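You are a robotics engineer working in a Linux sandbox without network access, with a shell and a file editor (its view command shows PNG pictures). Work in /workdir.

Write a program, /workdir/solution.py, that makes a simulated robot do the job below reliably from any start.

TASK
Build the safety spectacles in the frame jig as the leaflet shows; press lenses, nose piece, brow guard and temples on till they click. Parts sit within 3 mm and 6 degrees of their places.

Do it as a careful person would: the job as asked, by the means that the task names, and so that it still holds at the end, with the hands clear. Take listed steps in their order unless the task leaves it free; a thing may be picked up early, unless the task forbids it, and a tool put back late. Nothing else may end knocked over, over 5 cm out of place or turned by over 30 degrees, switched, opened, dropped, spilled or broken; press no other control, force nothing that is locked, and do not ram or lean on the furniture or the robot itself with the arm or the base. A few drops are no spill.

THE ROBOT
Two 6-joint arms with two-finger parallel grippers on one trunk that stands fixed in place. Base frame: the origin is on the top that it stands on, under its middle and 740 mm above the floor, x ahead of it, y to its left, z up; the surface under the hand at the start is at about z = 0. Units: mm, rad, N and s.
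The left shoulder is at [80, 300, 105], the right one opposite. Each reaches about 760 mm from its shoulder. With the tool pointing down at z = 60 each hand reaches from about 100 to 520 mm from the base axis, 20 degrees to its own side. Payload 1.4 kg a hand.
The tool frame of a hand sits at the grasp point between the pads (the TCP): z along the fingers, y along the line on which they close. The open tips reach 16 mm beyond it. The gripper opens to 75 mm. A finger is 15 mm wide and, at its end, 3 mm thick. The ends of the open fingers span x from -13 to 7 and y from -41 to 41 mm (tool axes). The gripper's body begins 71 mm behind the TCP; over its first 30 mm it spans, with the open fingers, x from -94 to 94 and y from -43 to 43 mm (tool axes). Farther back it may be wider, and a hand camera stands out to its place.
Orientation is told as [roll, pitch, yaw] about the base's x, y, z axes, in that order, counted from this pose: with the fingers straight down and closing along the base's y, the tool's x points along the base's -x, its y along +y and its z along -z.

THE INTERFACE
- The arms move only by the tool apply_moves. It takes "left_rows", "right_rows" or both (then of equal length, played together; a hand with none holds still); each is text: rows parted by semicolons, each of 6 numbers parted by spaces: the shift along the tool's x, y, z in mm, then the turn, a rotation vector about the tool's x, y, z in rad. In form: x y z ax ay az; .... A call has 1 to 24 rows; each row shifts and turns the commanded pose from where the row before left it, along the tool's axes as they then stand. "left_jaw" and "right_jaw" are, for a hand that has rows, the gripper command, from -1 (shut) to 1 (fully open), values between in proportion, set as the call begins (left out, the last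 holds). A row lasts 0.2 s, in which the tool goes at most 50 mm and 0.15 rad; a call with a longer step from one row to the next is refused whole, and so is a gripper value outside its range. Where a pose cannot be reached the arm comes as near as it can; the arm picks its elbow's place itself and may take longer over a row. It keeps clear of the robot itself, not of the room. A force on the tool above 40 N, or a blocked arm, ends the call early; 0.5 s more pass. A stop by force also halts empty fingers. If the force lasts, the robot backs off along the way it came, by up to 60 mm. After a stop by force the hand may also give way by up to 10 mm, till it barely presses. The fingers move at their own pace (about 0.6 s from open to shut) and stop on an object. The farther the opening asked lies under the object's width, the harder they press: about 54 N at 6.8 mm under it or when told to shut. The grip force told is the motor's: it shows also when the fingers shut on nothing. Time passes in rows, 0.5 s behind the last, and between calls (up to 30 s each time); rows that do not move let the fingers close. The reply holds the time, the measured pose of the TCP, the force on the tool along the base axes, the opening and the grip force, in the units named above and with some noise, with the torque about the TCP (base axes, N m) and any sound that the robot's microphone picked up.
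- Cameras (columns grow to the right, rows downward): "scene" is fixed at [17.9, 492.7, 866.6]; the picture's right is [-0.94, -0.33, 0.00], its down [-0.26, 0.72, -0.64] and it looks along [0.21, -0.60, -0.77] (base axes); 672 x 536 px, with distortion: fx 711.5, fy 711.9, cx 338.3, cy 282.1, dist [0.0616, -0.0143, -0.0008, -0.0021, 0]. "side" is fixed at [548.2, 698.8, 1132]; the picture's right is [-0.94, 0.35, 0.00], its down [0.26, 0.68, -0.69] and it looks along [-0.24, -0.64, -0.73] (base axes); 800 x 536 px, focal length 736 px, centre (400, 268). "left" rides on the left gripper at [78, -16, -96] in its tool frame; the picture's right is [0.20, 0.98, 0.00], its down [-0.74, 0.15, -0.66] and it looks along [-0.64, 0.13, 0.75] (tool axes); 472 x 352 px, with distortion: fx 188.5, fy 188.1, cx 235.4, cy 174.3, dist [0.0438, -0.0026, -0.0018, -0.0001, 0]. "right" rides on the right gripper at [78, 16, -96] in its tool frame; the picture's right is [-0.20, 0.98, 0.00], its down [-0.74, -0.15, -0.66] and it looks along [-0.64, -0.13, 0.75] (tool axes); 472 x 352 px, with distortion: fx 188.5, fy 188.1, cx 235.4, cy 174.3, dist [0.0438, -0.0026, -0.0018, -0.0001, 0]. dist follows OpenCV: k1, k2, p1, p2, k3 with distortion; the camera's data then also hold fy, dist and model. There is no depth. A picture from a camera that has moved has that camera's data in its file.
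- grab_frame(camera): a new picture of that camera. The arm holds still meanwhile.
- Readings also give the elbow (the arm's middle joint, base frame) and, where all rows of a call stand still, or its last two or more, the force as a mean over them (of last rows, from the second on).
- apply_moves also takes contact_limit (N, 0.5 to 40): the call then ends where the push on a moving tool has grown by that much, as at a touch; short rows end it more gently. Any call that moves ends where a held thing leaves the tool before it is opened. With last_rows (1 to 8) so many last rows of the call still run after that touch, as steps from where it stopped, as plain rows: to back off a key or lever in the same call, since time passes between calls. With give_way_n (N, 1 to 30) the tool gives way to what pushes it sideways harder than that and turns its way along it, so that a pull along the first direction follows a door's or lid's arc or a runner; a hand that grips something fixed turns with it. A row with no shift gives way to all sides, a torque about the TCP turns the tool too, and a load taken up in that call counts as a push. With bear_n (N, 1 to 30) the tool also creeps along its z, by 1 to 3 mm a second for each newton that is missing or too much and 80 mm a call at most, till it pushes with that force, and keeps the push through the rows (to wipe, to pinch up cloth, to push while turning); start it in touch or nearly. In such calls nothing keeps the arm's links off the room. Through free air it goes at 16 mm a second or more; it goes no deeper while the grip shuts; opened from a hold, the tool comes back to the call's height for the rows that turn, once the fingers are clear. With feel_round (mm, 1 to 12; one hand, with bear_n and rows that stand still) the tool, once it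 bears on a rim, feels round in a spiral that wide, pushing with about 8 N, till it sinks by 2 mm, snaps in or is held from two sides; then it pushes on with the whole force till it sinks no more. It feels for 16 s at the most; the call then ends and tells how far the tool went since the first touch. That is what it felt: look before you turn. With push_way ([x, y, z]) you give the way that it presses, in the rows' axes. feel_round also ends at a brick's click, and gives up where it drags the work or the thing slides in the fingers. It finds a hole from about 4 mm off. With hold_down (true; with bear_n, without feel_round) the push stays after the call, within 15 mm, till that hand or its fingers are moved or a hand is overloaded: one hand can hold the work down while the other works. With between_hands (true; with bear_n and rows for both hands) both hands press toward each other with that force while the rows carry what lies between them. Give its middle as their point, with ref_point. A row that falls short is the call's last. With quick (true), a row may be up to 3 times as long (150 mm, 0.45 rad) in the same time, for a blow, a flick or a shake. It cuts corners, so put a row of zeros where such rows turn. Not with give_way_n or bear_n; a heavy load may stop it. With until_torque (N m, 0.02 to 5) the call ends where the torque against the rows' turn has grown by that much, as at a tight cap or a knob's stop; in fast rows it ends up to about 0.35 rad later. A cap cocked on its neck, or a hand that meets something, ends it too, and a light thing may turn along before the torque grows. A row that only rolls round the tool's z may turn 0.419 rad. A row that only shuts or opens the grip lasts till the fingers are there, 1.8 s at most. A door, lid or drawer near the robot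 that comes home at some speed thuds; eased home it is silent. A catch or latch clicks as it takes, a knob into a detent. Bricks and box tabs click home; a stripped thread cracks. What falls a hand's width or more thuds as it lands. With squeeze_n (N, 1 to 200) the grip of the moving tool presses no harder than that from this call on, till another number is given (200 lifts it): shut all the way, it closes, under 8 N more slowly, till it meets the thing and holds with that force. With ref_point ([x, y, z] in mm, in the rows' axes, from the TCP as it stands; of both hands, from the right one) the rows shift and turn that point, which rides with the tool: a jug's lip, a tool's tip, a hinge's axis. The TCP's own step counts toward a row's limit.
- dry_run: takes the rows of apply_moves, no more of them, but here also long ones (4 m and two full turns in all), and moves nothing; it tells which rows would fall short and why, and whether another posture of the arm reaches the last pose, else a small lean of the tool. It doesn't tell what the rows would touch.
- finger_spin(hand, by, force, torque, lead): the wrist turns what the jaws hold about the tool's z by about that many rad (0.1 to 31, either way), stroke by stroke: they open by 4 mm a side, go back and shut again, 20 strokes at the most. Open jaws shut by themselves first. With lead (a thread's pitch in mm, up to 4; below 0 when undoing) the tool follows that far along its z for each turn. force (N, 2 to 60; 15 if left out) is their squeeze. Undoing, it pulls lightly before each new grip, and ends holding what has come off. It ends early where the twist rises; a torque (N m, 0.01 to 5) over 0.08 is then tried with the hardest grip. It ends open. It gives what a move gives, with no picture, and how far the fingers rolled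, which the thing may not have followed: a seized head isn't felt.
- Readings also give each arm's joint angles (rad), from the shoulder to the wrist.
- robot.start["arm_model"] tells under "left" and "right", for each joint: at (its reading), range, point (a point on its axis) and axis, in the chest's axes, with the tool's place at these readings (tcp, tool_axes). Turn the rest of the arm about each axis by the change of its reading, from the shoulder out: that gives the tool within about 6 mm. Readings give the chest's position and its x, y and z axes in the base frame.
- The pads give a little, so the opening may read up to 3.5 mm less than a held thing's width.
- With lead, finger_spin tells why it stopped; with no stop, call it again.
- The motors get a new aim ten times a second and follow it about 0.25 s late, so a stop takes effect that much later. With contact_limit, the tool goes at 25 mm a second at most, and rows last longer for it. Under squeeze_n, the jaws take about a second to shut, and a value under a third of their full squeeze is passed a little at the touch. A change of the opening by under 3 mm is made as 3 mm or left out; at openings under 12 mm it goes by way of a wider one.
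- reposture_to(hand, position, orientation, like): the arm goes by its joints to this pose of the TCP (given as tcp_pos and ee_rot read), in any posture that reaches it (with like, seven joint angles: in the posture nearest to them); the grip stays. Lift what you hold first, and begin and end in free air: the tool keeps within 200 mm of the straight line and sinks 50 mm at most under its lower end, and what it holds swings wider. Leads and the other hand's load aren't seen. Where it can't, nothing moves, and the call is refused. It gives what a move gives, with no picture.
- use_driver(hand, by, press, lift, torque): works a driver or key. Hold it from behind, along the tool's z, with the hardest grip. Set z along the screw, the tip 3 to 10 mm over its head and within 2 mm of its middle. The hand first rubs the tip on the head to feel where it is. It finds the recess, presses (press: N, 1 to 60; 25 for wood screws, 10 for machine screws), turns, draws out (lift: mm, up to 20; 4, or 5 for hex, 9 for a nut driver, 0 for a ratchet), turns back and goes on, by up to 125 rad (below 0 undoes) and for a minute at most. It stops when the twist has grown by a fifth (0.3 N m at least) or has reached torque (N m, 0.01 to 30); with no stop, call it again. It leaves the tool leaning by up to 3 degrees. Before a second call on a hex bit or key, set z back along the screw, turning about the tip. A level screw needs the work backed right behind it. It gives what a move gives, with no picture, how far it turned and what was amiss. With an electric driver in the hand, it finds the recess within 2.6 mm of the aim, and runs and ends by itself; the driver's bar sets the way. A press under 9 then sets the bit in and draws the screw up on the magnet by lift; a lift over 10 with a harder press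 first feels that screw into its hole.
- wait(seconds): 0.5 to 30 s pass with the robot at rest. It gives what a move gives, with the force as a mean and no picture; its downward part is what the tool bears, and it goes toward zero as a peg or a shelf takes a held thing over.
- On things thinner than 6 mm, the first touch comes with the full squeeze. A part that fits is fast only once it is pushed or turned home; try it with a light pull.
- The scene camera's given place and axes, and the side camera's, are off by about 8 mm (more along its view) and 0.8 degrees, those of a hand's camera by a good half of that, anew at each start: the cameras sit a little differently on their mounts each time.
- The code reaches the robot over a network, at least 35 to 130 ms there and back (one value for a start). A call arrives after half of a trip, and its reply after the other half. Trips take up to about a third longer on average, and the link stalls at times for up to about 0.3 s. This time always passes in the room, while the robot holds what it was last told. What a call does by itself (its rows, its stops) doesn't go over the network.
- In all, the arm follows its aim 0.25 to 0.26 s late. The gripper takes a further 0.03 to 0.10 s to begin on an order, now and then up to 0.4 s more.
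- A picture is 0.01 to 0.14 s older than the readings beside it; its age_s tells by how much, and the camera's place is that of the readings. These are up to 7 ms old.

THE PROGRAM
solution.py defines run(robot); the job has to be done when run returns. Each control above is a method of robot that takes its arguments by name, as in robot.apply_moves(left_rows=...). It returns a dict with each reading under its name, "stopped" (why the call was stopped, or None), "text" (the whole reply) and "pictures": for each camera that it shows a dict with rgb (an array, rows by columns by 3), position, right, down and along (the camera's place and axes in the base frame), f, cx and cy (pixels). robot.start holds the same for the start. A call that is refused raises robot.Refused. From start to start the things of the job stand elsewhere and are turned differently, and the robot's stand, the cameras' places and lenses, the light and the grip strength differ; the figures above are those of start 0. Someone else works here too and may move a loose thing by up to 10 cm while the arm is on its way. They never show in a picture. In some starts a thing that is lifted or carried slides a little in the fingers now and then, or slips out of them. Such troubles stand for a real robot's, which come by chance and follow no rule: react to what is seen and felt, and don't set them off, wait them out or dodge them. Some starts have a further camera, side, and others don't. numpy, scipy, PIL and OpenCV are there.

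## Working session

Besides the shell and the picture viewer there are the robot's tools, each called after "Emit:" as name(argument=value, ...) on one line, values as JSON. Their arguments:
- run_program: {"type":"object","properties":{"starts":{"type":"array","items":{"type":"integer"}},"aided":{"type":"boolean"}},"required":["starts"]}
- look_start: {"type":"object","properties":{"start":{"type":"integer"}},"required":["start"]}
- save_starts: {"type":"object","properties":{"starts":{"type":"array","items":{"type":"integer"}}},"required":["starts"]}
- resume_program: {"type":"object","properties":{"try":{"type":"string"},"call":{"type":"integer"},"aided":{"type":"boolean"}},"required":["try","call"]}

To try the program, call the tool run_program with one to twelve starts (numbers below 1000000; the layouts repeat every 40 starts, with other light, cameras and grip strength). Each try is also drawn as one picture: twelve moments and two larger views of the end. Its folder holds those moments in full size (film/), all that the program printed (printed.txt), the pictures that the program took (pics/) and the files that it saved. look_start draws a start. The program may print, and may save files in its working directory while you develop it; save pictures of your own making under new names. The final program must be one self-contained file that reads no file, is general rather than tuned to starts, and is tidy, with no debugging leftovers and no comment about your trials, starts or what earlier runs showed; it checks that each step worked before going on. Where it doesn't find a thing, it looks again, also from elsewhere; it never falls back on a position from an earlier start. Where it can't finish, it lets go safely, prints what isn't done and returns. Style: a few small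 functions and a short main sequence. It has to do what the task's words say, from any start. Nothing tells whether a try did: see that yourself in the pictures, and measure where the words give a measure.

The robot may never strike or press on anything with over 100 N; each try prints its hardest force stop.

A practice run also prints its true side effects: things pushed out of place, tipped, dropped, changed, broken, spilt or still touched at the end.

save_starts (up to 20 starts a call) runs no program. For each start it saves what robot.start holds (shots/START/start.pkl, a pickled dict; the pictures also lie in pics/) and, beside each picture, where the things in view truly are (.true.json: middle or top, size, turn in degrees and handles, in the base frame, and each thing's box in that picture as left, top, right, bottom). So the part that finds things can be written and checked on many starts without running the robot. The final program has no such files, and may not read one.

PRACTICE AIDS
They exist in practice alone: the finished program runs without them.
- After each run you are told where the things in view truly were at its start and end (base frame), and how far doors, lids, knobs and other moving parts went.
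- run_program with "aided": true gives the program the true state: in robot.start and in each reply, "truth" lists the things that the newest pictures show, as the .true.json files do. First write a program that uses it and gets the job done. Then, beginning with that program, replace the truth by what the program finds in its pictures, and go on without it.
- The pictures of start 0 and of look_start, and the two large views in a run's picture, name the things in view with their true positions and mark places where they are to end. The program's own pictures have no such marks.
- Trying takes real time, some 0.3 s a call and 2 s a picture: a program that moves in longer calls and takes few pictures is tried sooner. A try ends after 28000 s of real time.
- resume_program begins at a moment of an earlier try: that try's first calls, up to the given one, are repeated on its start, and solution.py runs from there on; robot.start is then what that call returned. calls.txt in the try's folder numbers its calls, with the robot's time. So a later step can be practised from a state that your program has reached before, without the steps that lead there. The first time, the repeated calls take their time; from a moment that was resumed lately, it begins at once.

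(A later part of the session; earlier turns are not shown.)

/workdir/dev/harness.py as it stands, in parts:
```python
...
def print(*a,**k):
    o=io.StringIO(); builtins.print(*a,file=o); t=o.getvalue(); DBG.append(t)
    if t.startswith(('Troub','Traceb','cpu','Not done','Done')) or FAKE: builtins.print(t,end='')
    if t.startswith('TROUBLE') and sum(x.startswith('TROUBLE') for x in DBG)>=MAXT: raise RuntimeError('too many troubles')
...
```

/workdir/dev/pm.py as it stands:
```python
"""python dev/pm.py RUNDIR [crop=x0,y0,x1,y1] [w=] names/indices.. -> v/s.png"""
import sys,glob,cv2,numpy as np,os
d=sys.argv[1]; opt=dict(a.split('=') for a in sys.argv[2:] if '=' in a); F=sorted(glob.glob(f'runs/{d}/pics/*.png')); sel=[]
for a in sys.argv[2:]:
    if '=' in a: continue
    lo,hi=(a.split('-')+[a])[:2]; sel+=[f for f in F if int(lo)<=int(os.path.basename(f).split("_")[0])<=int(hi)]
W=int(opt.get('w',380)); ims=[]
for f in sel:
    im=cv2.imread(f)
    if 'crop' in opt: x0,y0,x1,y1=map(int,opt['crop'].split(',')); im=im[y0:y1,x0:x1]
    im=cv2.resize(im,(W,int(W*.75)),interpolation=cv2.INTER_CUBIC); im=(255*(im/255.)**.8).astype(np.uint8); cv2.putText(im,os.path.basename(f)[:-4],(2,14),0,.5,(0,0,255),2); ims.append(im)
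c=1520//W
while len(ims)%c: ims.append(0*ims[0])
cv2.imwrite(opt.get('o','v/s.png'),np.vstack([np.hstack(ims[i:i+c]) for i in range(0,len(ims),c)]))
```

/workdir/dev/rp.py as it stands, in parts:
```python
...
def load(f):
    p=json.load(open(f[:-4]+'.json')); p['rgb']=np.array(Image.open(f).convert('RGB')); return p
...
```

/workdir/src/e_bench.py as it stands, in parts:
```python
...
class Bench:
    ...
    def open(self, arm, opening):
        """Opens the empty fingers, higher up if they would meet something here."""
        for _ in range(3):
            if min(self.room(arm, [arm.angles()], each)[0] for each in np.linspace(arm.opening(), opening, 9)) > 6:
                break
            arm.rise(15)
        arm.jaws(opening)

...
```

```bash
cd /workdir && cat src/d_arm.py src/b_shapes.py
```

```text
# ---------------------------------------------------------------- arms

JOINTS = [0, 1, 3, 4, 5, 6]
SHOULDER, WRIST = np.eye(6)[1], np.array([0, 0, 0, 1, 1, 1])
GAIN = np.array([80, 80, 80, 10, 10, 10]) * 1e3  # N mm for each rad that a joint is off its aim
DRAG = np.array([5, 6, 14, 13, 12, 12]) * 1e-3  # rad by which friction keeps an unloaded joint behind its aim
WRIST_BALLS = np.array([(80, 0, -104, 30), (77, 0, -131, 38), (0, 0, -112, 46), (0, 0, -145, 38),
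                        (0, 42, -85, 22), (0, -42, -85, 22)], float)
LINK_RADIUS = 38
TIPS = shift(1.4, 0, 16)
FLEX = 0.6  # mm by which the arm gives, unseen by its joints, in a light touch


def lowest_tip(tool):
    """Where the shut fingertips meet a level face."""
    return TIPS @ shift(x=-5.5 * np.clip(tool[2, 0] / 0.1, -1, 1))


def hand_balls(opening):
    """Centres and radii of balls that cover the wrist, the fingers and the palm."""
    loops = [a + (b - a) * t for solid in finger_solids(opening) for a, b in solid for t in (0, 1 / 3, 2 / 3, 0.99)]
    fingers = [np.linspace(loop[k], loop[k + 1], int(np.ptp(loop[:, 0]) ** 0.5) + 1) for loop in loops for k in (0, 2)]
    palm = [*product(np.linspace(-92, 40, 12), np.linspace(-1, 1, 7), [-71]),
            *product([-88], np.linspace(-1, 1, 9), [-62])]
    points = np.vstack(fingers + [(x, y * (26 + opening / 2 if x < 10 else 43), z) for x, y, z in palm])
    return np.vstack([WRIST_BALLS[:, :3], points]), np.r_[WRIST_BALLS[:, 3], 0.06 * (16 - points[:, 2])]


class Arm:
    """One arm. Its joint angles are the true ones as far as they are known: the readings plus bias."""

    def __init__(self, robot, side):
        self.robot, self.side, self.reply = robot, side, robot.start
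        model, chest = robot.start["arm_model"][side], np.array(robot.start["chest position"])
        self.zero, self.limits, self.pivots, axes = (np.array(model[key], float)[JOINTS]
                                                     for key in ("at", "range", "point", "axis"))
        self.pivots, self.axes = self.pivots + chest, axes / norm(axes, axis=1)[:, None]
        self.home = pose(Rotation.from_matrix(np.array(model["tool_axes"]).T).as_matrix(), model["tcp"] + chest)
        self.bias, self.base = np.zeros(6), np.eye(4)
        self.lags = {way: np.zeros(6) for way in (-1, 0, 1)}  # how far joints rest off their aim, by the way they came
        self.eye = inv(self.reading()) @ camera_pose(robot.start["pictures"][side])  # the camera's pose on the tool
        self.aim, self.synced = self.reading(), False  # the pose last sent, and whether the robot still aims at it
        self.other = None
        self.seen = []  # joint readings, and the frame's pose before the camera at them
        self.load = self.grip = self.held = None  # the part in the fingers, the grip meant, and its pose in the tool
        self.clicks = 0  # how often the present part was heard to snap in, less how often it popped out

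    def move_base(self, move):
        """Takes on an error of the base's pose."""
        self.pivots, self.axes = carry(move, self.pivots), self.axes @ move[:3, :3].T
        self.home, self.aim, self.base = move @ self.home, move @ self.aim, move @ self.base

    def chain(self, angles):
        """Tool poses, joint pivots and joint axes for rows of joint angles."""
        angles = np.atleast_2d(angles)
        links, pivots, axes = np.tile(np.eye(4), (len(angles), 1, 1)), [], []
        for change, pivot, axis in zip((angles - self.zero).T, self.pivots, self.axes):
            pivots.append(links[:, :3, :3] @ pivot + links[:, :3, 3])
            axes.append(links[:, :3, :3] @ axis)
            step = np.tile(np.eye(4), (len(angles), 1, 1))
            step[:, :3, :3] = Rotation.from_rotvec(change[:, None] * axis).as_matrix()
            step[:, :3, 3] = pivot - step[:, :3, :3] @ pivot
            links = links @ step
        return links @ self.home, np.stack(pivots, 1), np.stack(axes, 1)

    def tool(self, angles=None):
        return self.chain(self.angles() if angles is None else angles)[0][0]

    def rates(self, angles, point):
        """How a point that rides with the tool shifts and turns with each joint."""
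        _, pivots, axes = self.chain(angles)
        return np.c_[np.cross(axes[0], point - pivots[0]), axes[0]].T

    def solve(self, tools, seed=None):
        """Joint angles for tool poses, and how far they stay from their limits (negative: out of reach)."""
        tools = np.reshape(tools, (-1, 4, 4))
        angles = np.tile([0, 0.45, 1.4, 1.2, 1.57, 0] if seed is None else seed, (len(tools), 1))
        if seed is None:
            bearing = np.arctan2(*(tools[:, :2, 3] - 150 * tools[:, :2, 2] - self.pivots[0, :2]).T[::-1])
            angles[:, 0] = bearing * self.axes[0, 2]
            angles[:, 5] = (bearing - np.arctan2(-tools[:, 0, 1], tools[:, 1, 1])) * self.axes[0, 2]
        for _ in range(30):
            now, pivots, axes = self.chain(angles)
            miss = gap(tools, now) * [1, 1, 1, 200, 200, 200]
            if np.abs(miss).max() < 1e-3:
                break
            rates = np.concatenate([np.cross(axes, now[:, None, :3, 3] - pivots), 200 * axes], 2)
            step = np.linalg.solve(rates @ rates.transpose(0, 2, 1) + np.eye(6), rates @ miss[..., None])[..., 0]
            angles += step / np.maximum(1, np.abs(step).max(1) / 0.4)[:, None]
        angles[:, 5] = (angles[:, 5] + np.pi) % (2 * np.pi) - np.pi
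        room = np.minimum(angles - self.bias - self.limits[:, 0], self.limits[:, 1] - angles + self.bias).min(1)
        room = np.minimum(room, ([1.13, 1.3] - np.abs(angles[:, [2, 4]] - np.pi / 2)).min(1))  # neither folded nor taut
        return angles, np.where(norm(miss, axis=1) < 0.5, room, -1)

    def reach(self, tool):
        (angles,), (spare,) = self.solve(tool)
        if spare < 0:
            raise NoWay(f"out of the {self.side} arm's reach")
        return angles

    def reading(self):
        axes = Rotation.from_euler("xyz", self.reply[self.side + "_ee_rot"]).as_matrix()
        return self.base @ pose(axes, self.reply[self.side + "_tcp_pos"]) @ DOWN

    def angles(self):
        return self.solve(self.reading(), np.array(self.reply[self.side + "_joint angles"])[JOINTS])[0][0] + self.bias

    def opening(self):
        return self.reply[self.side + "_gripper_width"]

    def pinches(self):
        return self.reply[self.side + "_gripper_force"] > 3 and self.opening() > 0.4

    def body(self, angles, opening, loaded=True):
        """Centres and radii of balls that cover the links, the hand and its load."""
        tools, pivots, axes = self.chain(angles)
        forearm = pivots[:, 3] - pivots[:, 2]
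        pivots = np.insert(pivots, 3, pivots[:, 2] - 0.27 * np.cross(axes[:, 2], forearm), 1)  # the forearm is cranked
        points, radii = hand_balls(opening)
        load = carry(self.held, self.load.shape.points[::12]) if self.load and loaded else np.zeros((0, 3))
        links = np.stack([pivots[:, k] + (pivots[:, k + 1] - pivots[:, k]) * t
                          for k, count in enumerate((1, 5, 1, 6, 2)) for t in np.arange(count) / count], 1)
        return (np.hstack([links, carry(tools, np.vstack([points, load]))]),
                np.r_[np.full(15, LINK_RADIUS), radii, np.zeros(len(load))])

    def drag(self, angles):
        """How far friction keeps each joint behind its aim. The shoulder's grows as the arm reaches out."""
        return DRAG + SHOULDER * 3.5e-5 * norm((self.chain(angles)[1][0, 4] - self.pivots[0])[:2])

    def play(self, angles, opening=None, **options):
        """Sends the aim through rows of joint angles."""
        if opening is not None:
            options[self.side + "_jaw"] = float(np.clip(opening / 37.5 - 1, -1, 1))
        if not self.synced:
            self.resync()
        rows = []
        for aim in self.chain(np.array(angles) - self.bias + self.lags[0])[0]:
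            step = gap(inv(self.aim) @ aim, np.eye(4))
            count = int(max(norm(step[:3]) / 48, norm(step[3:]) / 0.145)) + 1
            back = Rotation.from_rotvec(np.outer(np.arange(count), -step[3:] / count))
            rows += [" ".join(f"{value:.5f}" for value in np.r_[moved, step[3:]] / count)
                     for moved in back.apply(step[:3])]
            self.aim = aim
        for first in range(0, len(rows), 24):
            problem = self.send(**{self.side + "_rows": "; ".join(rows[first:first + 24])}, **options)
            if problem:
                self.resync()
                raise (NoWay if problem == "out of reach" else Trouble)(f"{self.side} arm: {problem}")

    def send(self, **arguments):
        """Makes one call and tells what went wrong in it, if anything."""
        try:
            self.reply = self.other.reply = self.robot.apply_moves(**arguments)
        except self.robot.Refused as refusal:
            return str(refusal)
        stopped = self.listen(self.reply)["stopped"] or ""
        if self.load and ("left the tool" in stopped or self.opening() < 0.3 * self.grip.width):
            part, self.load = self.load, None
            part.place, part.last_at, part.lost = None, (self.tool() @ TIPS)[:3, 3] * [1, 1, 0], True
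            return f"the {part.name} has slipped out"
        return stopped or ("out of reach" if "out of reach" in self.reply["text"] else None)

    def listen(self, reply):
        heard = str(reply.get("heard"))
        self.clicks += heard.count("snap") - heard.count("pop")
        if reply.get("heard"): print("   heard", self.robot.n, heard)  #D
        return reply

    def resync(self):
        """Sets the robot's aim to the present pose, so that it is known. That shifts the other arm's aim too."""
        self.aim, self.synced, self.other.synced = self.reading(), True, False
        at, turned, like = (self.reply[f"{self.side}_{key}"] for key in ("tcp_pos", "ee_rot", "joint angles"))
        with suppress(self.robot.Refused):
            reply = self.robot.reposture_to(hand=self.side, position=at, orientation=turned, like=like)
            self.reply = self.listen(reply)

    def between(self, start, goal, pace):
        """Joint angles on the way from start to goal, so many mm apart."""
        probe = self.chain(np.linspace(start, goal, 9))[0]
        steps = gap(probe[1:], probe[:-1])
        length = 8 * max(norm(steps[:, :3], axis=1).max(), 250 * norm(steps[:, 3:], axis=1).max())
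        return list(np.linspace(start, goal, int(length / pace) + 2)[1:])

    def ways_out(self, angles):
        """Joint angles at which the tool is drawn back or lifted from where it is at these."""
        tool = self.tool(angles)
        steps = product((30, 60, 100), (UP, -tool[:3, 2], 0.6 * (UP - tool[:3, 2]), 0.7 * (tool[:3, 0] - tool[:3, 2])))
        ends, spare = self.solve([shift(*length * way) @ tool for length, way in steps], angles)
        return ends[spare > 0.03]

    def within_limits(self, angles):
        return np.clip(angles, *(self.limits.T + self.bias + [[0.035], [-0.035]]))

    def glide(self, tool, pace=8):
        """Moves the tool on a straight line, aiming past the joints' friction."""
        start = self.angles()
        here = self.tool(start)
        step = gap(tool, here)
        count = int(max(norm(step[:3]), 200 * norm(step[3:])) / pace) + 1
        way, spare = self.solve([twist(here, step * t) for t in np.linspace(0, 1, count + 1)[1:]], start)
        if spare.min() < -0.25:
            raise NoWay(f"out of the {self.side} arm's reach")
        way = self.within_limits(way)
        way += self.drag(way[-1]) * np.clip((way[-1] - start) / 0.004, -1, 1)
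        self.play([*way, way[-1]])

    def rise(self, height, pace=8):
        self.glide(shift(z=height) @ self.tool(), pace)

    def jaws(self, opening, squeeze=200):
        """Opens or shuts the fingers and waits till they rest. The squeeze is not raised on what they let go."""
        self.play([self.angles()] * 4, opening, **{} if self.pinches() else {"squeeze_n": squeeze})
        for _ in range(5):
            before = self.opening()
            if abs(before - opening) < 1:
                break
            self.play([self.angles()] * 2)
            if abs(self.opening() - before) < 0.3:
                break

    def landing(self, angles, rider, level):
        """The joint angles after the shoulder alone has taken a pose that rides with the tool to a level."""
        for _ in range(3):
            point = (self.tool(angles) @ rider)[:3, 3]
            angles = angles + SHOULDER * (level - point[2]) / self.rates(angles, point)[2, 1]
        return angles

    def nudge(self, goal, joints=1, clear=UP):
        """Sets some joints finely. They stick, so each takes a run-up, from the clear side, and its lag is learnt."""
        drag = self.drag(goal)
        ways = joints * np.where(clear @ self.rates(goal, (self.tool(goal) @ TIPS)[:3, 3])[:3] > 50, -1, 1)
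        back = goal - ways * (1.7 * drag + 0.007)
        ahead = goal + ways * drag + sum(self.lags[way] * (ways == way) for way in (-1, 1))
        self.play([back, back, ahead, ahead])
        miss = np.clip(goal - self.angles(), -0.006, 0.006)
        for way, lags in self.lags.items():
            self.lags[way] = np.clip(lags + 0.2 * miss * ((ways == way) | (way == 0)), -0.008, 0.008)

    def hover(self, tool, rider, height):
        """Joint angles from which the shoulder alone, sinking the rider by that height, takes the tool to a pose."""
        return self.landing(self.reach(tool), rider, (tool @ rider)[2, 3] + height)

    def line_up(self, rider, goal, within, clear=UP):
        """Sets the wrist so that a landing takes the rider to within so many mm of the goal."""
        rest = self.angles()
        for attempt in range(6):
            landing = self.landing(self.angles(), rider, goal[2, 3])
            place = self.tool(landing) @ rider
            rates = self.rates(landing, place[:3, 3])
            rates = (rates - np.outer(rates[:, 1], rates[2] / rates[2, 1]))[[0, 1, 5], 3:]
            change = np.r_[0, 0, 0, np.linalg.solve(rates, gap(goal, place)[[0, 1, 5]])]
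            joints = WRIST * (np.abs(change) > within * (1 + attempt / 4) / np.array([1, 1, 1, 240, 190, 35]))
            if not attempt: miss = gap(goal, place)[[0, 1, 5]] * [1, 1, 57.3]  #D
            if not joints.any():
                break
            self.nudge(np.where(WRIST, self.angles() + joints * np.clip(change, -0.04, 0.04), rest), joints, clear)
        print("     line", self.robot.n, attempt, miss, gap(goal, place)[[0, 1, 5]] * [1, 1, 57.3], (self.lags[0] * 1e3).round(), (self.lags[1] * 1e3).round())  #D

    def level(self, rider):
        return (self.tool() @ rider)[2, 3]

    def land(self, rider, level):
        """Takes the rider to a level by the shoulder alone, while friction holds the other joints."""
        start = self.angles()
        goal = self.landing(start, rider, level)
        drag = SHOULDER * self.drag(goal) * np.sign(goal - start)
        self.play([angles + drag for angles in self.between(start, goal, 2) + [goal]])

    def settle(self, rider, level):
        """Lands the rider at a level, and again from above, with an allowance, if it has come to rest far from it."""
        aim = level
        for attempt in range(4):
            if attempt:
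                self.land(rider, level + 8)
            self.land(rider, aim)
            print("     settle", self.robot.n, round(self.level(rider) - level, 2))  #D
            if abs(self.level(rider) - level) < 1.6 + attempt / 5:
                break
            aim -= np.clip(self.level(rider) - level, -3, 3) / 2

    def feel(self, rider, high, low):
        """Lands the rider at ever lower levels. Tells whether something has held it up."""
        start = self.angles()
        step = -0.008 * self.rates(start, (self.tool() @ rider)[:3, 3])[2, 1]
        self.land(rider, high)
        for level in np.arange(high - step, low - 2 * step, -step):
            before = self.level(rider)
            self.play([self.landing(start, rider, level) + SHOULDER * self.drag(start)] * 2)
            print("      feel", self.robot.n, round(before, 2), round(level, 1), round(self.level(rider), 2), self.reply[self.side + "_wrist_force"])  #D
            if self.level(rider) > max(level + 1.4 * step, before - 0.4 * step):
                return True
            if self.level(rider) < low:
                break
        return False

    def push(self, start, rider, force):
        """Bears straight down with about that force on a rider that is held up at these joint angles."""
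        strain = SHOULDER * self.drag(start) - force * self.rates(start, (self.tool(start) @ rider)[:3, 3])[2] / GAIN
        self.play([start + strain * share for share in (0.8, 0.9, 1, 1)])

    def look(self):
        picture = self.listen(self.robot.grab_frame(camera=self.side))["pictures"][self.side]
        return View(picture, self.tool() @ self.eye)


# ---------------------------------------------------------------- paints

def tints(colours):
    """Red and blue against green, and the green itself."""
    logs = np.log(colours + 8)
    return logs[..., 0] - logs[..., 1], logs[..., 2] - logs[..., 1], colours[..., 1]


# tone falls from 1 to 0 across a thing's edge; patch tells where a colour is plainly the thing's
Paint = namedtuple("Paint", "tone patch")
NAVY = Paint(lambda red, blue, green: 0.4 * ramp(blue - red, -0.05, 0.3) + 0.6 * ramp(green, 190, 60),
             lambda red, blue, green: (blue > 0.14) & (green < 90))
BLACK = Paint(lambda red, blue, green: ramp(green, 170, 50) * (1 - 0.6 * ramp(blue, 0.15, 0.4)),
              lambda red, blue, green: (abs(blue - 0.03) < 0.125) & (abs(red) < 0.1) & (green < 100))
GREY = Paint(lambda red, blue, green: ramp(green, 125, 60), None)
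WHITE = Paint(lambda red, blue, green: ramp(green, 50, 130), None)
YELLOW = Paint(lambda red, blue, green: ramp(-blue, 0.15, 0.7) * ramp(red, 0.5, 0.35),
               lambda red, blue, green: (blue < -0.35) & (red < 0.3) & (red > 0))
ORANGE = Paint(lambda red, blue, green: ramp(red, 0.1, 0.5), lambda red, blue, green: red > 0.33)
SKY = Paint(lambda red, blue, green: ramp(blue, 0.01, 0.2), lambda red, blue, green: (blue > 0.11) & (green > 72))
GLOSSY_NAVY = Paint(lambda red, blue, green: 0.5 * ramp(blue, 0.02, 0.3) + 0.5 * ramp(green, 190, 60),
                    lambda red, blue, green: (blue > 0.085) & (red > -0.06) & (green < 135))
NAVY_AND_ORANGE = Paint(lambda *tint: np.maximum(GLOSSY_NAVY.tone(*tint), ORANGE.tone(*tint)),
                        lambda *tint: NAVY.patch(*tint) | GLOSSY_NAVY.patch(*tint) | ORANGE.patch(*tint))

# ---------------------------------------------------------------- shapes
# Parts are drawn as they sit in the frame: x along the brow, y toward the brow, z up.

def oblong(x0, x1, y0, y1):
    return np.array([[x0, y0], [x1, y0], [x1, y1], [x0, y1]], float)


def strip(start, end, width):
    start, end = np.array(start), np.array(end)
    side = (end - start)[::-1] * [1, -1] / norm(end - start) * width / 2
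    return np.array([start - side, start + side, end + side, end - side])


def rounded(corners, radii, steps=4):
    corners, outline = np.array(corners, float), []
    for k, radius in enumerate(np.broadcast_to(radii, len(corners))):
        back, on = (leg / norm(leg) for leg in corners[[k - 1, (k + 1) % len(corners)]] - corners[k])
        half = np.arccos(back @ on) / 2
        middle = (back + on) / norm(back + on) / np.sin(half)
        for t in np.linspace(0, 1, steps + 1 if radius else 1):
            ray = (back * (1 - t) + on * t) / np.tan(half) - middle
            outline.append(corners[k] + radius * (middle + ray / norm(ray)))
    return np.array(outline)


def prism(outline, low, high, holes=(), axes=(0, 1, 2)):
    """A solid as pairs of matching loops: its outline first, then its holes."""
    return [[np.c_[loop, np.full(len(loop), level)][:, axes] for level in (low, high)] for loop in (outline, *holes)]


def mirrored(solids, axis=0):
    return [[[loop * (1 - 2 * np.eye(3)[axis]) for loop in pair] for pair in solid] for solid in solids]


class Shape:
    """Solids, points along their edges, their paint, and the shapes that show in a picture from above and below."""

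    def __init__(self, solids, paint=None, spacing=1.5, marks=(), faces=None):
        self.solids, self.paint, self.faces = solids, paint, faces or [[self, *marks]] * 2
        pairs = [pair for solid in solids for pair in solid]
        starts = np.vstack([np.vstack([a, b, a]) for a, b in pairs])
        edges = np.vstack([np.vstack([np.roll(a, -1, 0), np.roll(b, -1, 0), b]) for a, b in pairs]) - starts
        lengths = norm(edges, axis=1)
        counts = np.maximum(1, np.round(lengths / spacing)).astype(int)
        along = np.concatenate([(np.arange(n) + 0.5) / n for n in counts])
        self.points = np.repeat(starts, counts, 0) + np.repeat(edges, counts, 0) * along[:, None]
        self.directions = np.repeat(edges / lengths[:, None], counts, 0)
        self.low, self.high = starts.min(0), starts.max(0)
        self.middle, self.size = (self.low + self.high) / 2, norm(self.high - self.low)

    def shown(self, place, view):
        return self.faces[int((inv(place) @ view.camera)[2, 3] < 0)]


FRAME_TOP = 26.85


def frame_solids():
    half = rounded([(0, -0.8), (9.1, -0.8), (15.9, -25), (59.7, -25), (62.4, 6.2), (73.7, 6.2), (73.7, 25), (0, 25)],
                   [0, 0, 13, 13, 0, 0, 0, 0])[1:-1]
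    outline = np.vstack([half, half[::-1] * [-1, 1]])
    corners = np.array([(11.5, 13.2), (20.4, -18.9), (54.2, -18.9), (56.9, 13.2)])
    opening = rounded(corners, 6.9)
    seat = rounded((corners - corners.mean(0)) * 1.13 + corners.mean(0), 8.9)
    side = [prism(oblong(64.5, 73.7, 6.2, 25), 26.8, 30), prism(oblong(66, 72, 9, 21), 35.2, 37.5),
            prism(rounded(oblong(28.3, 31.7, 19.3, 22.7), 1.6, 1), 26.8, 32)]
    return [prism(outline, 22, 24.2, [opening, opening * [-1, 1]]),
            prism(outline, 24.2, FRAME_TOP, [seat, seat * [-1, 1]])] + side + mirrored(side)


def lens_shape(side):
    outline = rounded([(-26, 18), (-16.2, -17.8), (21, -17.8), (24, 18)], 8.8) * [side, 1]
    label = Shape([prism(oblong(7.1, 17.1, 3.1, 13.1) * [side, 1], 6.1, 6.11)], WHITE, 0.8)
    top, bottom = (Shape([prism(outline, level, level + 0.01)], BLACK) for level in (5.8, 0.2))
    return Shape([prism(outline, 0, 6)], BLACK, faces=[[top, label], [bottom]])


def nose_solids():
    leg = [prism(strip((4.54, -4.3), (9.95, -20.3), 3), 0, 12)]
    return [prism(rounded(oblong(-6, 6, -6.2, 6), 0.8, 2), 0, 12)] + leg + mirrored(leg)


def guard_solids():
    lengths = (np.linspace(start, start + 26, 4) for start in (-52, -26, 0, 26))
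    return [prism(np.vstack([np.c_[x, 12.3 + 6.7 * (x / 52) ** 2], [(x[-1], 0), (x[0], 0)]]), -4, 4, axes=(0, 2, 1))
            for x in lengths]


def shield_shape(side):
    outline = rounded([(6.9, 0), (6.9, 42), (-8.9, 42), (-34.2, 13.8), (-34.2, 0)], [0, 3, 3, 3, 0], 2)
    plate = prism(outline, 4.2 * side, 5.8 * side, axes=(2, 0, 1))
    collar = prism(oblong(-3.3, 4.2, -5.85, 5.85) * [side, 1], 0, 5.6)
    return Shape([plate, collar], SKY, 1, marks=[Shape([collar], SKY, 0.4)])


def temple_solids():
    sideways = (2, 0, 1)
    return [prism(oblong(-3.1, 3.1, -5.7, 5.7), 0, 14),
            prism(np.array([(-5.6, 14), (5.6, 14), (3.1, 76), (-3.1, 76)]), -2.1, 2.1, axes=sideways),
            prism(oblong(-3.6, 3.6, 76, 94), -2.8, 2.8, axes=sideways),
            prism(strip((-1.4, 93), (-16.9, 118), 7.7), -2.8, 2.8, axes=sideways)]


def finger_solids(opening):
    """Both fingers in the tool frame: at each z their far and near x, inner y, and near and far outer y."""
    levels = [(16, -4.2, 6.8, 0, 2.45, 1.3), (0, -17.9, 7, 0, 5.2, 4.2),
              (-12, -28.4, 7.3, 0.7, 7.2, 6), (-58, -72, 7.8, 3.6, 26, 19.5)]
    loops = [np.array([(far, inner, z), (near, inner, z), (near, outer, z), (far, rear, z)]) + (0, opening / 2, 0)
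             for z, far, near, inner, outer, rear in levels]
    finger = [[[a, b]] for a, b in zip(loops, loops[1:])]
    return finger + mirrored(finger, 1)


def palm_solids(opening):
    return [prism(oblong(-92, 9, -26 - opening / 2, 26 + opening / 2), -74, -58),
            prism(oblong(-42, 42, -43, 43), -105, -70)]


FRAME = Shape(frame_solids(), NAVY)
RIGHT_LENS, LEFT_LENS = lens_shape(1), lens_shape(-1)
NOSE = Shape(nose_solids(), YELLOW, 1)
GUARD = Shape(guard_solids(), ORANGE)
RIGHT_SHIELD, LEFT_SHIELD = shield_shape(1), shield_shape(-1)
TEMPLE = Shape(temple_solids(), NAVY_AND_ORANGE, 1, marks=[Shape(temple_solids()[2:], ORANGE, 1)])
```

```bash
cd /workdir && ls runs | tail -15; for s in 84 85 91; do d=$(ls -d runs/037*_$s 2>/dev/null || ls -d runs/*037*$s*); echo == $d; cat $d/printed.txt | head -30; wc -l $d/calls.txt; ls $d | head; done; cat dev/harness.py | head -120; cat dev/build.py; nproc
```

```text
036_start57
036_start60
036_start64
036_start73
037_start80
037_start81
037_start82
037_start83
037_start84
037_start85
037_start86
037_start88
037_start89
037_start90
037_start91
== runs/037_start84
Setback: the frame is not to be seen.
Setback: the frame is not to be seen.
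Setback: the frame is not to be seen.
Setback: the frame is not to be seen.
Setback: the frame is not to be seen.
Setback: the frame is not to be seen.
Setback: the frame is not to be seen.
Setback: the frame is not to be seen.
Not done: right lens, left lens, nose piece, brow guard, right shield, left shield, right temple, left temple
56 runs/037_start84/calls.txt
calls.txt
film
film.png
pics
printed.txt
solution.py
== runs/037_start85
Setback: the frame is not in its place.
Setback: the frame is not in its place.
Setback: the frame is not in its place.
Setback: the frame is not in its place.
Setback: the frame is not in its place.
Setback: the frame is not in its place.
Setback: the frame is not in its place.
Setback: the frame is not in its place.
Not done: left lens, nose piece, brow guard, right shield, left shield, right temple, left temple
416 runs/037_start85/calls.txt
calls.txt
film
film.png
pics
printed.txt
solution.py
== runs/037_start91
Setback: the right temple does not find its seat.
Setback: the right temple does not find its seat.
Setback: the right temple does not find its seat.
Setback: the left temple is held up over its seat.
Setback: the left temple is held up over its seat.
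Setback: the left temple is held up over its seat.
Setback: right arm: the left temple has slipped out.
Done: all parts are home.
1352 runs/037_start91/calls.txt
calls.txt
film
film.png
pics
printed.txt
solution.py
import pickle, time, traceback
np.set_printoptions(precision=2,suppress=True,linewidth=170)
LOG=[]; DEG=np.array([1,1,1,57.3,57.3,57.3])
class Rec:
    def __init__(s,robot): s._r=robot; s.start=robot.start; s.Refused=robot.Refused; s.truth={}; s.n=0; s.see(robot.start)
    def see(s,rep):
        for t in rep.get('truth') or []: s.truth[t['name']+(str(round(t['centre'][0]/30)) if t['name'] in('click temple',) else '')]=t
    def __getattr__(s,k):
        def call(**kw):
            rep=getattr(s._r,k)(**kw); s.see(rep); s.n+=1; s.last=rep
            LOG.append(dict(kind=k,n=s.n,kw=kw,rep=rep)); return rep
        return call
def note(tag,**kw): LOG.append(dict(kind='note',tag=tag,**kw))
def fmt(T,ref=np.eye(4)): return gap(inv(ref)@T,np.eye(4))*[1,1,1,57.3,57.3,57.3]
def snap(b,views,part,place,tag=''):
    note('snap',views=[dict(camera=v.camera,rgb=v.rgb.clip(0,255).astype(np.uint8),f=v.focal[0],fy=v.focal[1],cx=v.centre[0],cy=v.centre[1],dist=v.lens) for v in views],n=b.robot.n,part=part and part.name,place=place,frame=b.frame,
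         hands=[(a.opening(),a.tool()) for a in (b.right,b.left)],label=tag)
def state(b,part,tag,rider=None):
    R=b.right; rider=R.held if rider is None else rider; print('    ',tag,b.robot.n,fmt(R.tool()@rider,b.frame@part.seat)[:3 if rider is not R.held else 6],'F',R.reply['right_wrist_force'],'w',R.opening())
_run=globals().get('run')
def run(robot):
    r=Rec(robot); LOG.append(dict(kind='start',rep=robot.start)); t=time.process_time()
    try: globals().get('main',_run)(r)
    except Exception: print(traceback.format_exc()[-1500:])
    finally: pickle.dump(LOG,open('log.pkl','wb')); print('cpu %.0f s, %d pics'%(time.process_time()-t,sum(e['kind']=='grab_frame' for e in LOG)),r.n,'calls, fitted',sum(x.startswith('FITTED') for x in DBG)); open('dbg.txt','w').write(''.join(DBG))
ARMKEYS='pivots axes home bias base lags eye aim clicks held'.split()
def checkpoint(b,part):
    print('==',part.name,'call',b.robot.n,'t',b.right.reply['time_s'])
    note('state',n=b.robot.n,part=part.name,state=pickle.dumps(dict(arms=[{k:getattr(a,k) for k in ARMKEYS}|dict(load=a.load and a.load.name,grip=a.grip and tuple(a.grip),zero=a.zero) for a in(b.right,b.left)],frame=b.frame,
        parts=[(p.place,p.fitted,p.handled) for p in b.parts],heads=[p.heading for p in b.parts],stands={p.name:s for p,s in b.stands.items()},pics={c:{k:v for k,v in p.items() if k!='rgb'} for c,p in b.robot.start['pictures'].items()})))
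def restore(robot,blob):
    S=pickle.loads(blob); robot.start=dict(robot.start,pictures=S['pics']); b=Bench(robot); P={p.name:p for p in b.parts}
    for a,s in zip((b.right,b.left),S['arms']): a.__dict__.update(s); a.load=P.get(a.load); a.grip=a.grip and Grip(*a.grip)
    for p,s in zip(b.parts,S['parts']): p.place,p.fitted,p.handled=s
    for p,h in zip(b.parts,S.get('heads',[])): p.heading=h
    b.frame=S['frame']; b.stands={P[k]:v for k,v in S['stands'].items()}; b.unseen=[]; return b
import builtins, io
DBG=[]; MAXT=9
def print(*a,**k):
    o=io.StringIO(); builtins.print(*a,file=o); t=o.getvalue(); DBG.append(t)
    if t.startswith(('Troub','Traceb','cpu','Not done','Done')) or FAKE: builtins.print(t,end='')
    if t.startswith('TROUBLE') and sum(x.startswith('TROUBLE') for x in DBG)>=MAXT: raise RuntimeError('too many troubles')
FAKE=False
LIMIT=1300
FORCE=False
import sys,glob,re
src=''.join(open(f).read() for f in sorted(glob.glob('src/*.py')))
if sys.argv[1:]==['final']:
    src='\n'.join(l for l in src.split('\n') if not l.endswith('#D'))
else:
    src+='\n'+open('dev/harness.py').read()+''.join(open(f'dev/{a}.py').read() for a in sys.argv[1:])
open('solution.py','w').write(src)
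2
```

```bash
cd /workdir && sed -n '195,275p' runs/037_start85/calls.txt | cut -c1-220; ls runs/037_start85/pics | sed -n '40,75p' | tr '\n' ' '
```

```text
195 337.7 s apply_moves
196 339.3 s apply_moves
197 340.3 s apply_moves
198 340.5 s grab_frame
199 342.9 s apply_moves
200 344.3 s apply_moves
201 344.4 s grab_frame
202 347.4 s apply_moves
203 348.8 s apply_moves
204 350.2 s apply_moves
205 350.3 s grab_frame
206 352.3 s apply_moves
207 353.7 s apply_moves
208 355.5 s apply_moves
209 356.5 s apply_moves
210 357.5 s apply_moves
211 358.5 s apply_moves
212 358.6 s grab_frame
213 360.9 s apply_moves
214 362.3 s apply_moves
215 362.4 s grab_frame
216 365.1 s apply_moves
217 365.2 s grab_frame
218 367.8 s apply_moves
219 369.6 s apply_moves
220 370.6 s apply_moves
221 371.6 s apply_moves
222 372.6 s apply_moves
223 372.7 s grab_frame
224 375.6 s apply_moves
225 377.0 s apply_moves
226 377.1 s grab_frame
227 380.1 s apply_moves
228 381.4 s apply_moves
229 381.5 s grab_frame
230 384.4 s apply_moves
231 386.2 s apply_moves
232 387.2 s apply_moves
233 387.3 s grab_frame
234 390.3 s apply_moves
235 391.8 s apply_moves
236 391.9 s grab_frame
237 393.7 s apply_moves
238 395.1 s apply_moves
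239 395.2 s grab_frame
240 397.2 s reposture_to
241 398.6 s apply_moves
242 398.6 s grab_frame
243 400.4 s apply_moves
244 401.8 s apply_moves
245 401.9 s grab_frame
246 403.9 s reposture_to
247 405.3 s apply_moves
248 405.4 s grab_frame
249 407.2 s apply_moves
250 410.6 s apply_moves
251 411.4 s reposture_to
252 412.8 s apply_moves
253 414.8 s apply_moves
254 415.8 s apply_moves
255 416.8 s apply_moves
256 417.8 s apply_moves
257 418.7 s apply_moves
258 420.4 s apply_moves
259 422.0 s apply_moves
260 427.4 s apply_moves
261 431.7 s reposture_to
262 437.1 s apply_moves
263 442.3 s apply_moves
264 442.3 s grab_frame
265 443.7 s reposture_to
266 447.5 s apply_moves
267 447.6 s grab_frame
268 459.4 s reposture_to
269 460.8 s apply_moves
270 461.8 s apply_moves
271 463.9 s apply_moves
272 463.9 s grab_frame
273 465.0 s reposture_to
274 466.4 s apply_moves
275 467.8 s apply_moves
076_right.png 080_right.json 080_right.png 084_right.json 084_right.png 088_right.json 088_right.png 091_right.json 091_right.png 099_left.json 099_left.png 104_left.json 104_left.png 109_left.json 109_left.png 114_left.json 114_left.png 118_left.json 118_left.png 126_right.json 126_right.png 130_right.json 130_right.png 143_right.json 143_right.png 153_right.json 153_right.png 156_right.json 156_right.png 158_right.json 158_right.png 162_right.json 162_right.png 165_right.json 165_right.png 169_right.json 
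```

```bash
cd /workdir && cat pm.py; cat runs/037_start84/calls.txt | cut -c1-150 | head -30; cat dev/ed.py; ls dev
```

```text
1 1.6 s reposture_to
2 2.8 s apply_moves
3 2.8 s grab_frame
4 3.8 s reposture_to
5 5.0 s apply_moves
6 5.1 s grab_frame
7 8.3 s apply_moves
8 8.3 s grab_frame
9 8.6 s grab_frame
10 39.3 s reposture_to
11 40.7 s apply_moves
12 42.4 s apply_moves
13 42.5 s grab_frame
14 42.7 s grab_frame
15 74.0 s apply_moves
16 75.9 s apply_moves
17 76.0 s grab_frame
18 76.2 s grab_frame
19 107.5 s apply_moves
20 109.3 s apply_moves
21 140.0 s apply_moves
22 171.4 s apply_moves
23 173.2 s apply_moves
24 204.6 s apply_moves
25 206.3 s apply_moves
26 206.4 s grab_frame
27 206.6 s grab_frame
28 238.0 s apply_moves
29 239.4 s apply_moves
30 239.5 s grab_frame
import glob
def find(f,a):
    fs=[f] if '/' in f else ['/workdir/src/'+f+'.py']+sorted(glob.glob('/workdir/src/*.py'))
    for f in fs:
        if a in open(f).read(): return f
    print('NOT FOUND:',a[:90])
def sub(f,a,b,c=1):
    f=find(f,a)
    if not f: return
    s=open(f).read()
    if c and s.count(a)>1: return print('MANY:',a[:90])
    open(f,'w').write(s.replace(a,b))
def between(f,a,b,new):
    """replace from marker a up to (not including) marker b; b=None -> to the end"""
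    f=find(f,a)
    if not f: return
    s=open(f).read(); i=s.index(a); j=len(s) if b is None else s.find(b,i+1)
    if j<0: return print('NO END:',b[:90])
    open(f,'w').write(s[:i]+new+s[j:])
L.py
an10.py
an8.py
an9.py
arm.py
ba.py
ba2.py
base.py
build.py
c0.pkl
c0.py
cal.pkl
cal.py
cal2.py
cal3.py
cal4.pkl
cal4.py
cal5.py
calls.py
cmp.py
col.pkl
col.py
d.py
det.py
dry.py
ed.py
ex1.py
ex10.py
ex11.py
ex12.py
ex13.py
ex14.py
ex15.py
ex16.py
ex17.py
ex18.py
ex19.py
ex2.py
ex3.py
ex4.py
ex5.py
ex6.py
ex7.py
ex8.py
ex9.py
fake.py
fg.pkl
fg0.py
fg1.py
fg2.pkl
fg2.py
fr.pkl
fr.py
fr2.pkl
fr3.pkl
geo.py
harness.py
hd.py
ho.py
kd.pkl
kd.py
kd2.py
kin.py
lb.py
lb2.py
lb3.py
lo.py
lp.py
lt.py
mont.py
ms.py
mv.py
ng.py
nz.py
on.py
plan.py
plan2.py
plan3.py
plot.py
pm.py
q.py
q2.py
raw.py
resume.py
rp.py
sag.pkl
sag.py
sag2.py
sh1.pkl
sh1.py
sh2.py
sh3.pkl
sh3.py
show.py
sl.py
sn.py
stiff.py
sv.py
t1.py
t10.py
t2.py
t3.py
t4.py
t5.py
t6.py
t7.py
t8.py
t9.py
tr.py
tt.py
vis.pycat: pm.py: No such file or directory
```

```bash
cd /workdir && cat dev/pm.py | head -30; ls runs/037_start85/pics | grep png | tr '\n' ' '; cat dev/on.py; cat dev/d.py
```

```text
"""python dev/pm.py RUNDIR [crop=x0,y0,x1,y1] [w=] names/indices.. -> v/s.png"""
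import sys,glob,cv2,numpy as np,os
d=sys.argv[1]; opt=dict(a.split('=') for a in sys.argv[2:] if '=' in a); F=sorted(glob.glob(f'runs/{d}/pics/*.png')); sel=[]
for a in sys.argv[2:]:
    if '=' in a: continue
    lo,hi=(a.split('-')+[a])[:2]; sel+=[f for f in F if int(lo)<=int(os.path.basename(f).split("_")[0])<=int(hi)]
W=int(opt.get('w',380)); ims=[]
for f in sel:
    im=cv2.imread(f)
    if 'crop' in opt: x0,y0,x1,y1=map(int,opt['crop'].split(',')); im=im[y0:y1,x0:x1]
    im=cv2.resize(im,(W,int(W*.75)),interpolation=cv2.INTER_CUBIC); im=(255*(im/255.)**.8).astype(np.uint8); cv2.putText(im,os.path.basename(f)[:-4],(2,14),0,.5,(0,0,255),2); ims.append(im)
c=1520//W
while len(ims)%c: ims.append(0*ims[0])
cv2.imwrite(opt.get('o','v/s.png'),np.vstack([np.hstack(ims[i:i+c]) for i in range(0,len(ims),c)]))
000_left.png 000_right.png 000_scene.png 000_side.png 003_right.png 007_left.png 009_scene.png 013_right.png 017_right.png 022_right.png 028_right.png 032_right.png 040_right.png 047_right.png 058_right.png 062_right.png 065_right.png 069_scene.png 073_right.png 076_right.png 080_right.png 084_right.png 088_right.png 091_right.png 099_left.png 104_left.png 109_left.png 114_left.png 118_left.png 126_right.png 130_right.png 143_right.png 153_right.png 156_right.png 158_right.png 162_right.png 165_right.png 169_right.png 182_right.png 187_right.png 198_right.png 207_right.png 210_right.png 215_right.png 220_right.png 223_right.png 227_right.png 233_right.png 236_right.png 240_right.png 248_right.png 251_right.png 253_right.png 259_right.png 263_right.png 266_right.png 270_right.png 273_right.png 276_right.png 280_right.png 283_right.png 286_right.png 304_right.png 307_right.png 312_right.png 326_right.png 337_right.png 338_left.png 341_right.png 342_left.png 344_right.png 345_left.png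 360_right.png 361_left.png 364_right.png 365_left.png 367_right.png 368_left.png 379_right.png 383_right.png 387_right.png 403_right.png 406_right.png 413_right.png 425_right.png 432_right.png 435_right.png 438_right.png 444_right.png 447_right.png 451_right.png 456_right.png 462_right.png # go on with the next part after a failure
TRIES=5
def main(robot):
    b=Bench(robot); bad=[]
    for step in (learn_hands, learn_right_arm, survey, learn_left_arm): insist(b,step)
    for p in b.parts:
        checkpoint(b,p); b.right.clicks=0
        try: insist(b,mount,p)
        except Trouble: bad.append(p.name); clear_hands(b)
        if robot.n>LIMIT or len(bad)>2: break
    clear_hands(b); print('Not done' if bad else 'Done',bad)
"""python dev/d.py RUN START n0 n1 [regex]: debug lines between two call numbers"""
import sys,re
r,s,a,b=map(int,sys.argv[1:5]); pat=sys.argv[5] if len(sys.argv)>5 else '.'; n=0
for l in open('runs/%03d_start%d/dbg.txt'%(r,s)):
    m=re.match(r'\s*(?:frame|load|line|feel|refit|locate|loose|found|closed|hands|top|settle|heard|Trouble|TROUBLE|down|\d+|== [a-z ]+call|FITTED [a-z ]+|landed [\(\[].*?[\)\]]) ?(\d+)\b',l)
    if m and abs(int(m.group(1))-n)<150: n=int(m.group(1))
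    if a<=n<=b and re.search(pat,l): print(re.sub(r' +',' ',l.rstrip())[:190])
```

```bash
cd /workdir && python dev/pm.py 037_start85 w=380 crop=110,60,390,270 207-266
```

```text
(no output)
```

View /workdir/v/s.png

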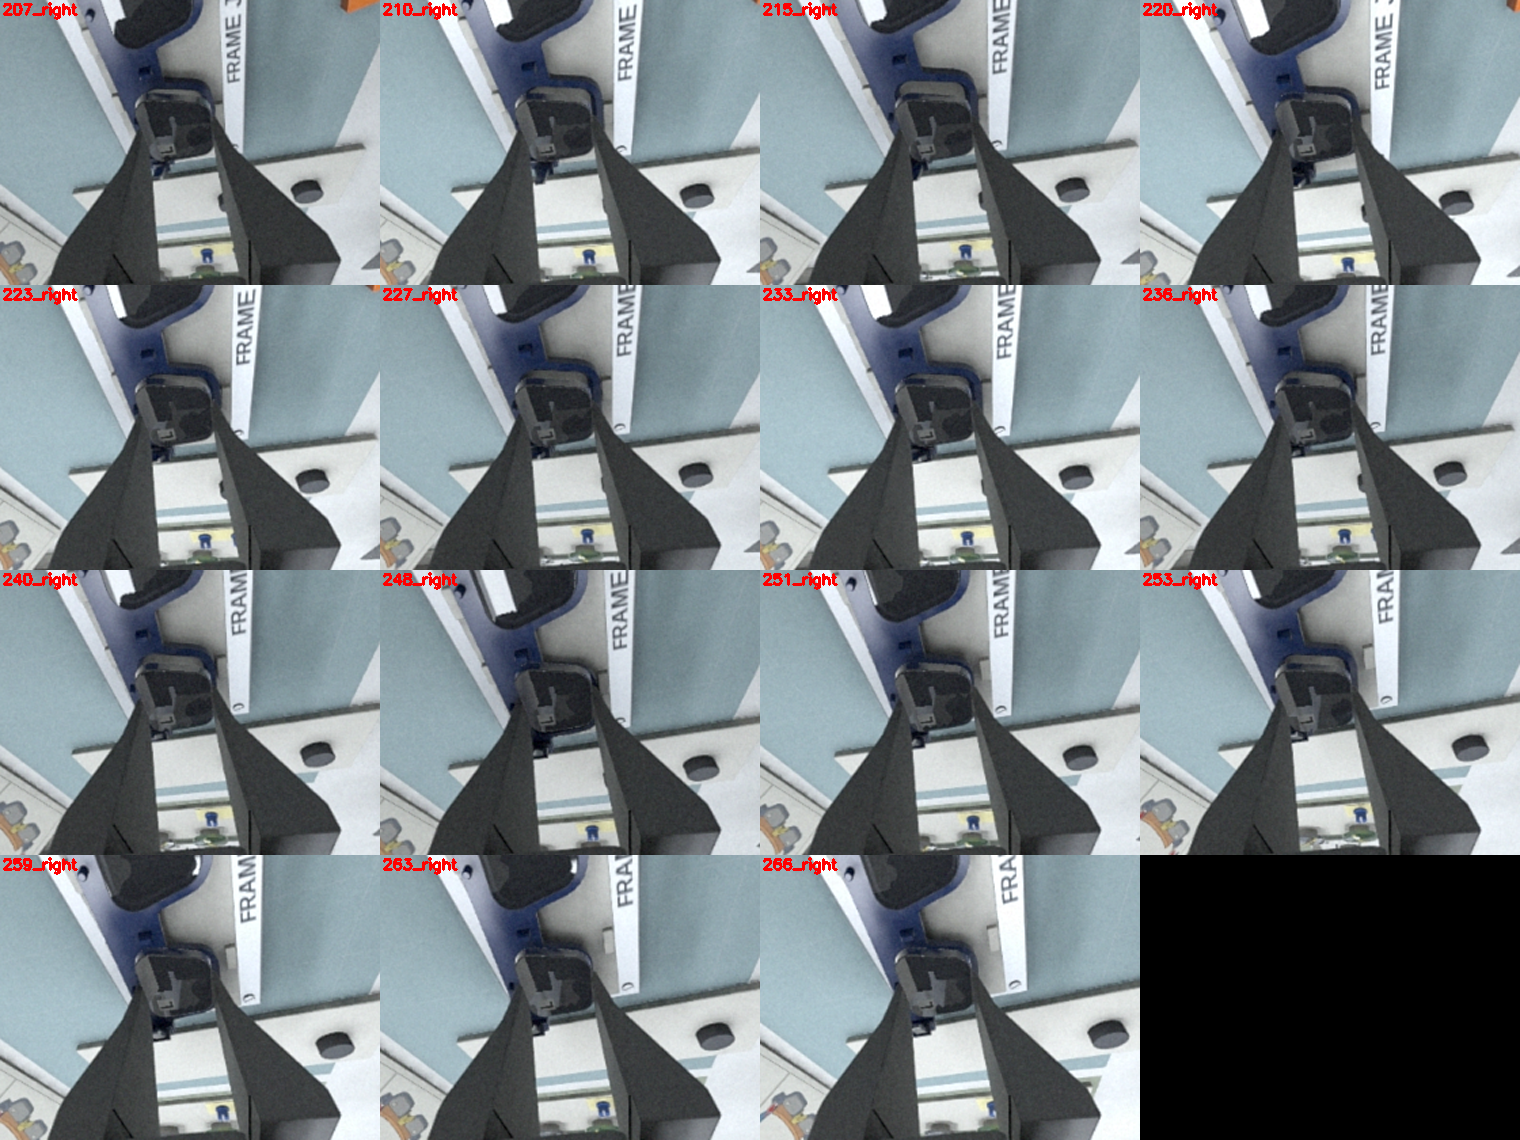

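```bash
cd /workdir && cat dev/t9.py | head -40; python - <<'E'
import json,glob
for s in (5,4,11):
    for f in glob.glob(f'shots/{s}/pics/*scene*.true.json')+glob.glob(f'shots/{s}/*scene*.true.json'):
        d=json.load(open(f)); d=d if isinstance(d,list) else d.get('things',d)
        print(s,[(t['name'],[round(x) for x in t.get('centre',t.get('middle',[]))],t.get('turn_deg',t.get('turn'))) for t in d])
E
```

```text
"""board moves, and yaw of temples/shields/lenses as estimated on their boards against truth"""
from L import *
for f in sorted(glob.glob('runs/03[3-9]_start*/log.pkl')+glob.glob('runs/04*_start*/log.pkl')):
    L=pickle.load(open(f,'rb')); first={}; last={}; out=[]; truth=[]
    for e in L:
        if 'rep' in e:
            if e['rep'].get('truth'): truth=e['rep']['truth']
            for t in e['rep'].get('truth') or []:
                if 'board' in t['name'] and 'blank' not in t['name']: first.setdefault(t['name'],t); last[t['name']]=t
        if e['kind']=='note' and e['tag']=='snap' and e['part'] and 'temple' in e['part'] and e['label']=='':
            m=carry(e['place'],TEMPLE.middle); C=[t for t in truth if t['name']=='click temple' and norm(np.array(t['centre'])-m)<25 and t['centre'][2]<72 and t['centre'][2]>60]
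            if C:
                yaw=np.degrees(np.arctan2(e['place'][1,0],e['place'][0,0])); d=(yaw-C[0]['yaw']+90)%180-90
                out.append((e['n'],e['part'][0],round(d)))
    o={}
    for n,p,d in out: o[(n,p)]=d
    print(f[5:-8],{k:(round(norm(np.array(last[k]['centre'])-first[k]['centre'])),round(last[k]['yaw']-first[k]['yaw'])) for k in first},' '.join(f'{n}{p}:{d}' for (n,p),d in o.items()))
5 [('left side shield', [231, -284, 29], None), ('right side shield', [296, -281, 29], None), ('left safety lens', [246, 79, 23], None), ('right safety lens', [316, 79, 23], None), ('nose piece', [463, -150, 6], None), ('brow guard', [207, -101, 4], None), ('click temple', [373, -272, 68], None), ('click temple', [438, -267, 68], None), ('tinted blank', [363, 297, 24], None), ('tinted blank', [448, 297, 24], None), ('blank board', [373, 263, 10], None), ('edging block', [353, 220, 16], None), ('peg board', [340, -275, 10], None), ('tinted blank', [278, 297, 24], None), ('edging block', [308, 220, 16], None), ('right frame hinge', [366, -154, 42], None)]
4 [('left side shield', [226, -530, 29], None), ('right side shield', [290, -522, 29], None), ('left safety lens', [229, -99, 23], None), ('right safety lens', [299, -107, 23], None), ('nose piece', [448, -91, 14], None), ('brow guard', [188, -284, 4], None), ('click temple', [367, -509, 68], None), ('click temple', [431, -499, 68], None), ('tinted blank', [363, 473, 24], None), ('tinted blank', [448, 473, 24], None), ('peg board', [333, -514, 10], None), ('tinted blank', [363, 97, 24], None), ('tinted blank', [448, 97, 24], None), ('tinted blank', [278, 473, 24], None), ('leaflet', [642, 285, 133], None), ('blank board', [373, 507, 11], None)]
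11 [('left side shield', [211, -354, 29], None), ('right side shield', [273, -375, 29], None), ('left safety lens', [262, -20, 23], None), ('right safety lens', [332, -15, 23], None), ('nose piece', [498, -335, 6], None), ('brow guard', [475, -176, 4], None), ('click temple', [347, -396, 68], None), ('click temple', [409, -415, 68], None), ('right frame hinge', [366, -254, 42], None), ('tinted blank', [363, 197, 24], None), ('tinted blank', [448, 197, 24], None), ('frame front', [351, -185, 28], None), ('blank board', [373, 163, 10], None), ('peg board', [315, -386, 10], None), ('left frame hinge', [366, -116, 42], None), ('edging block', [353, 120, 16], None)]
```

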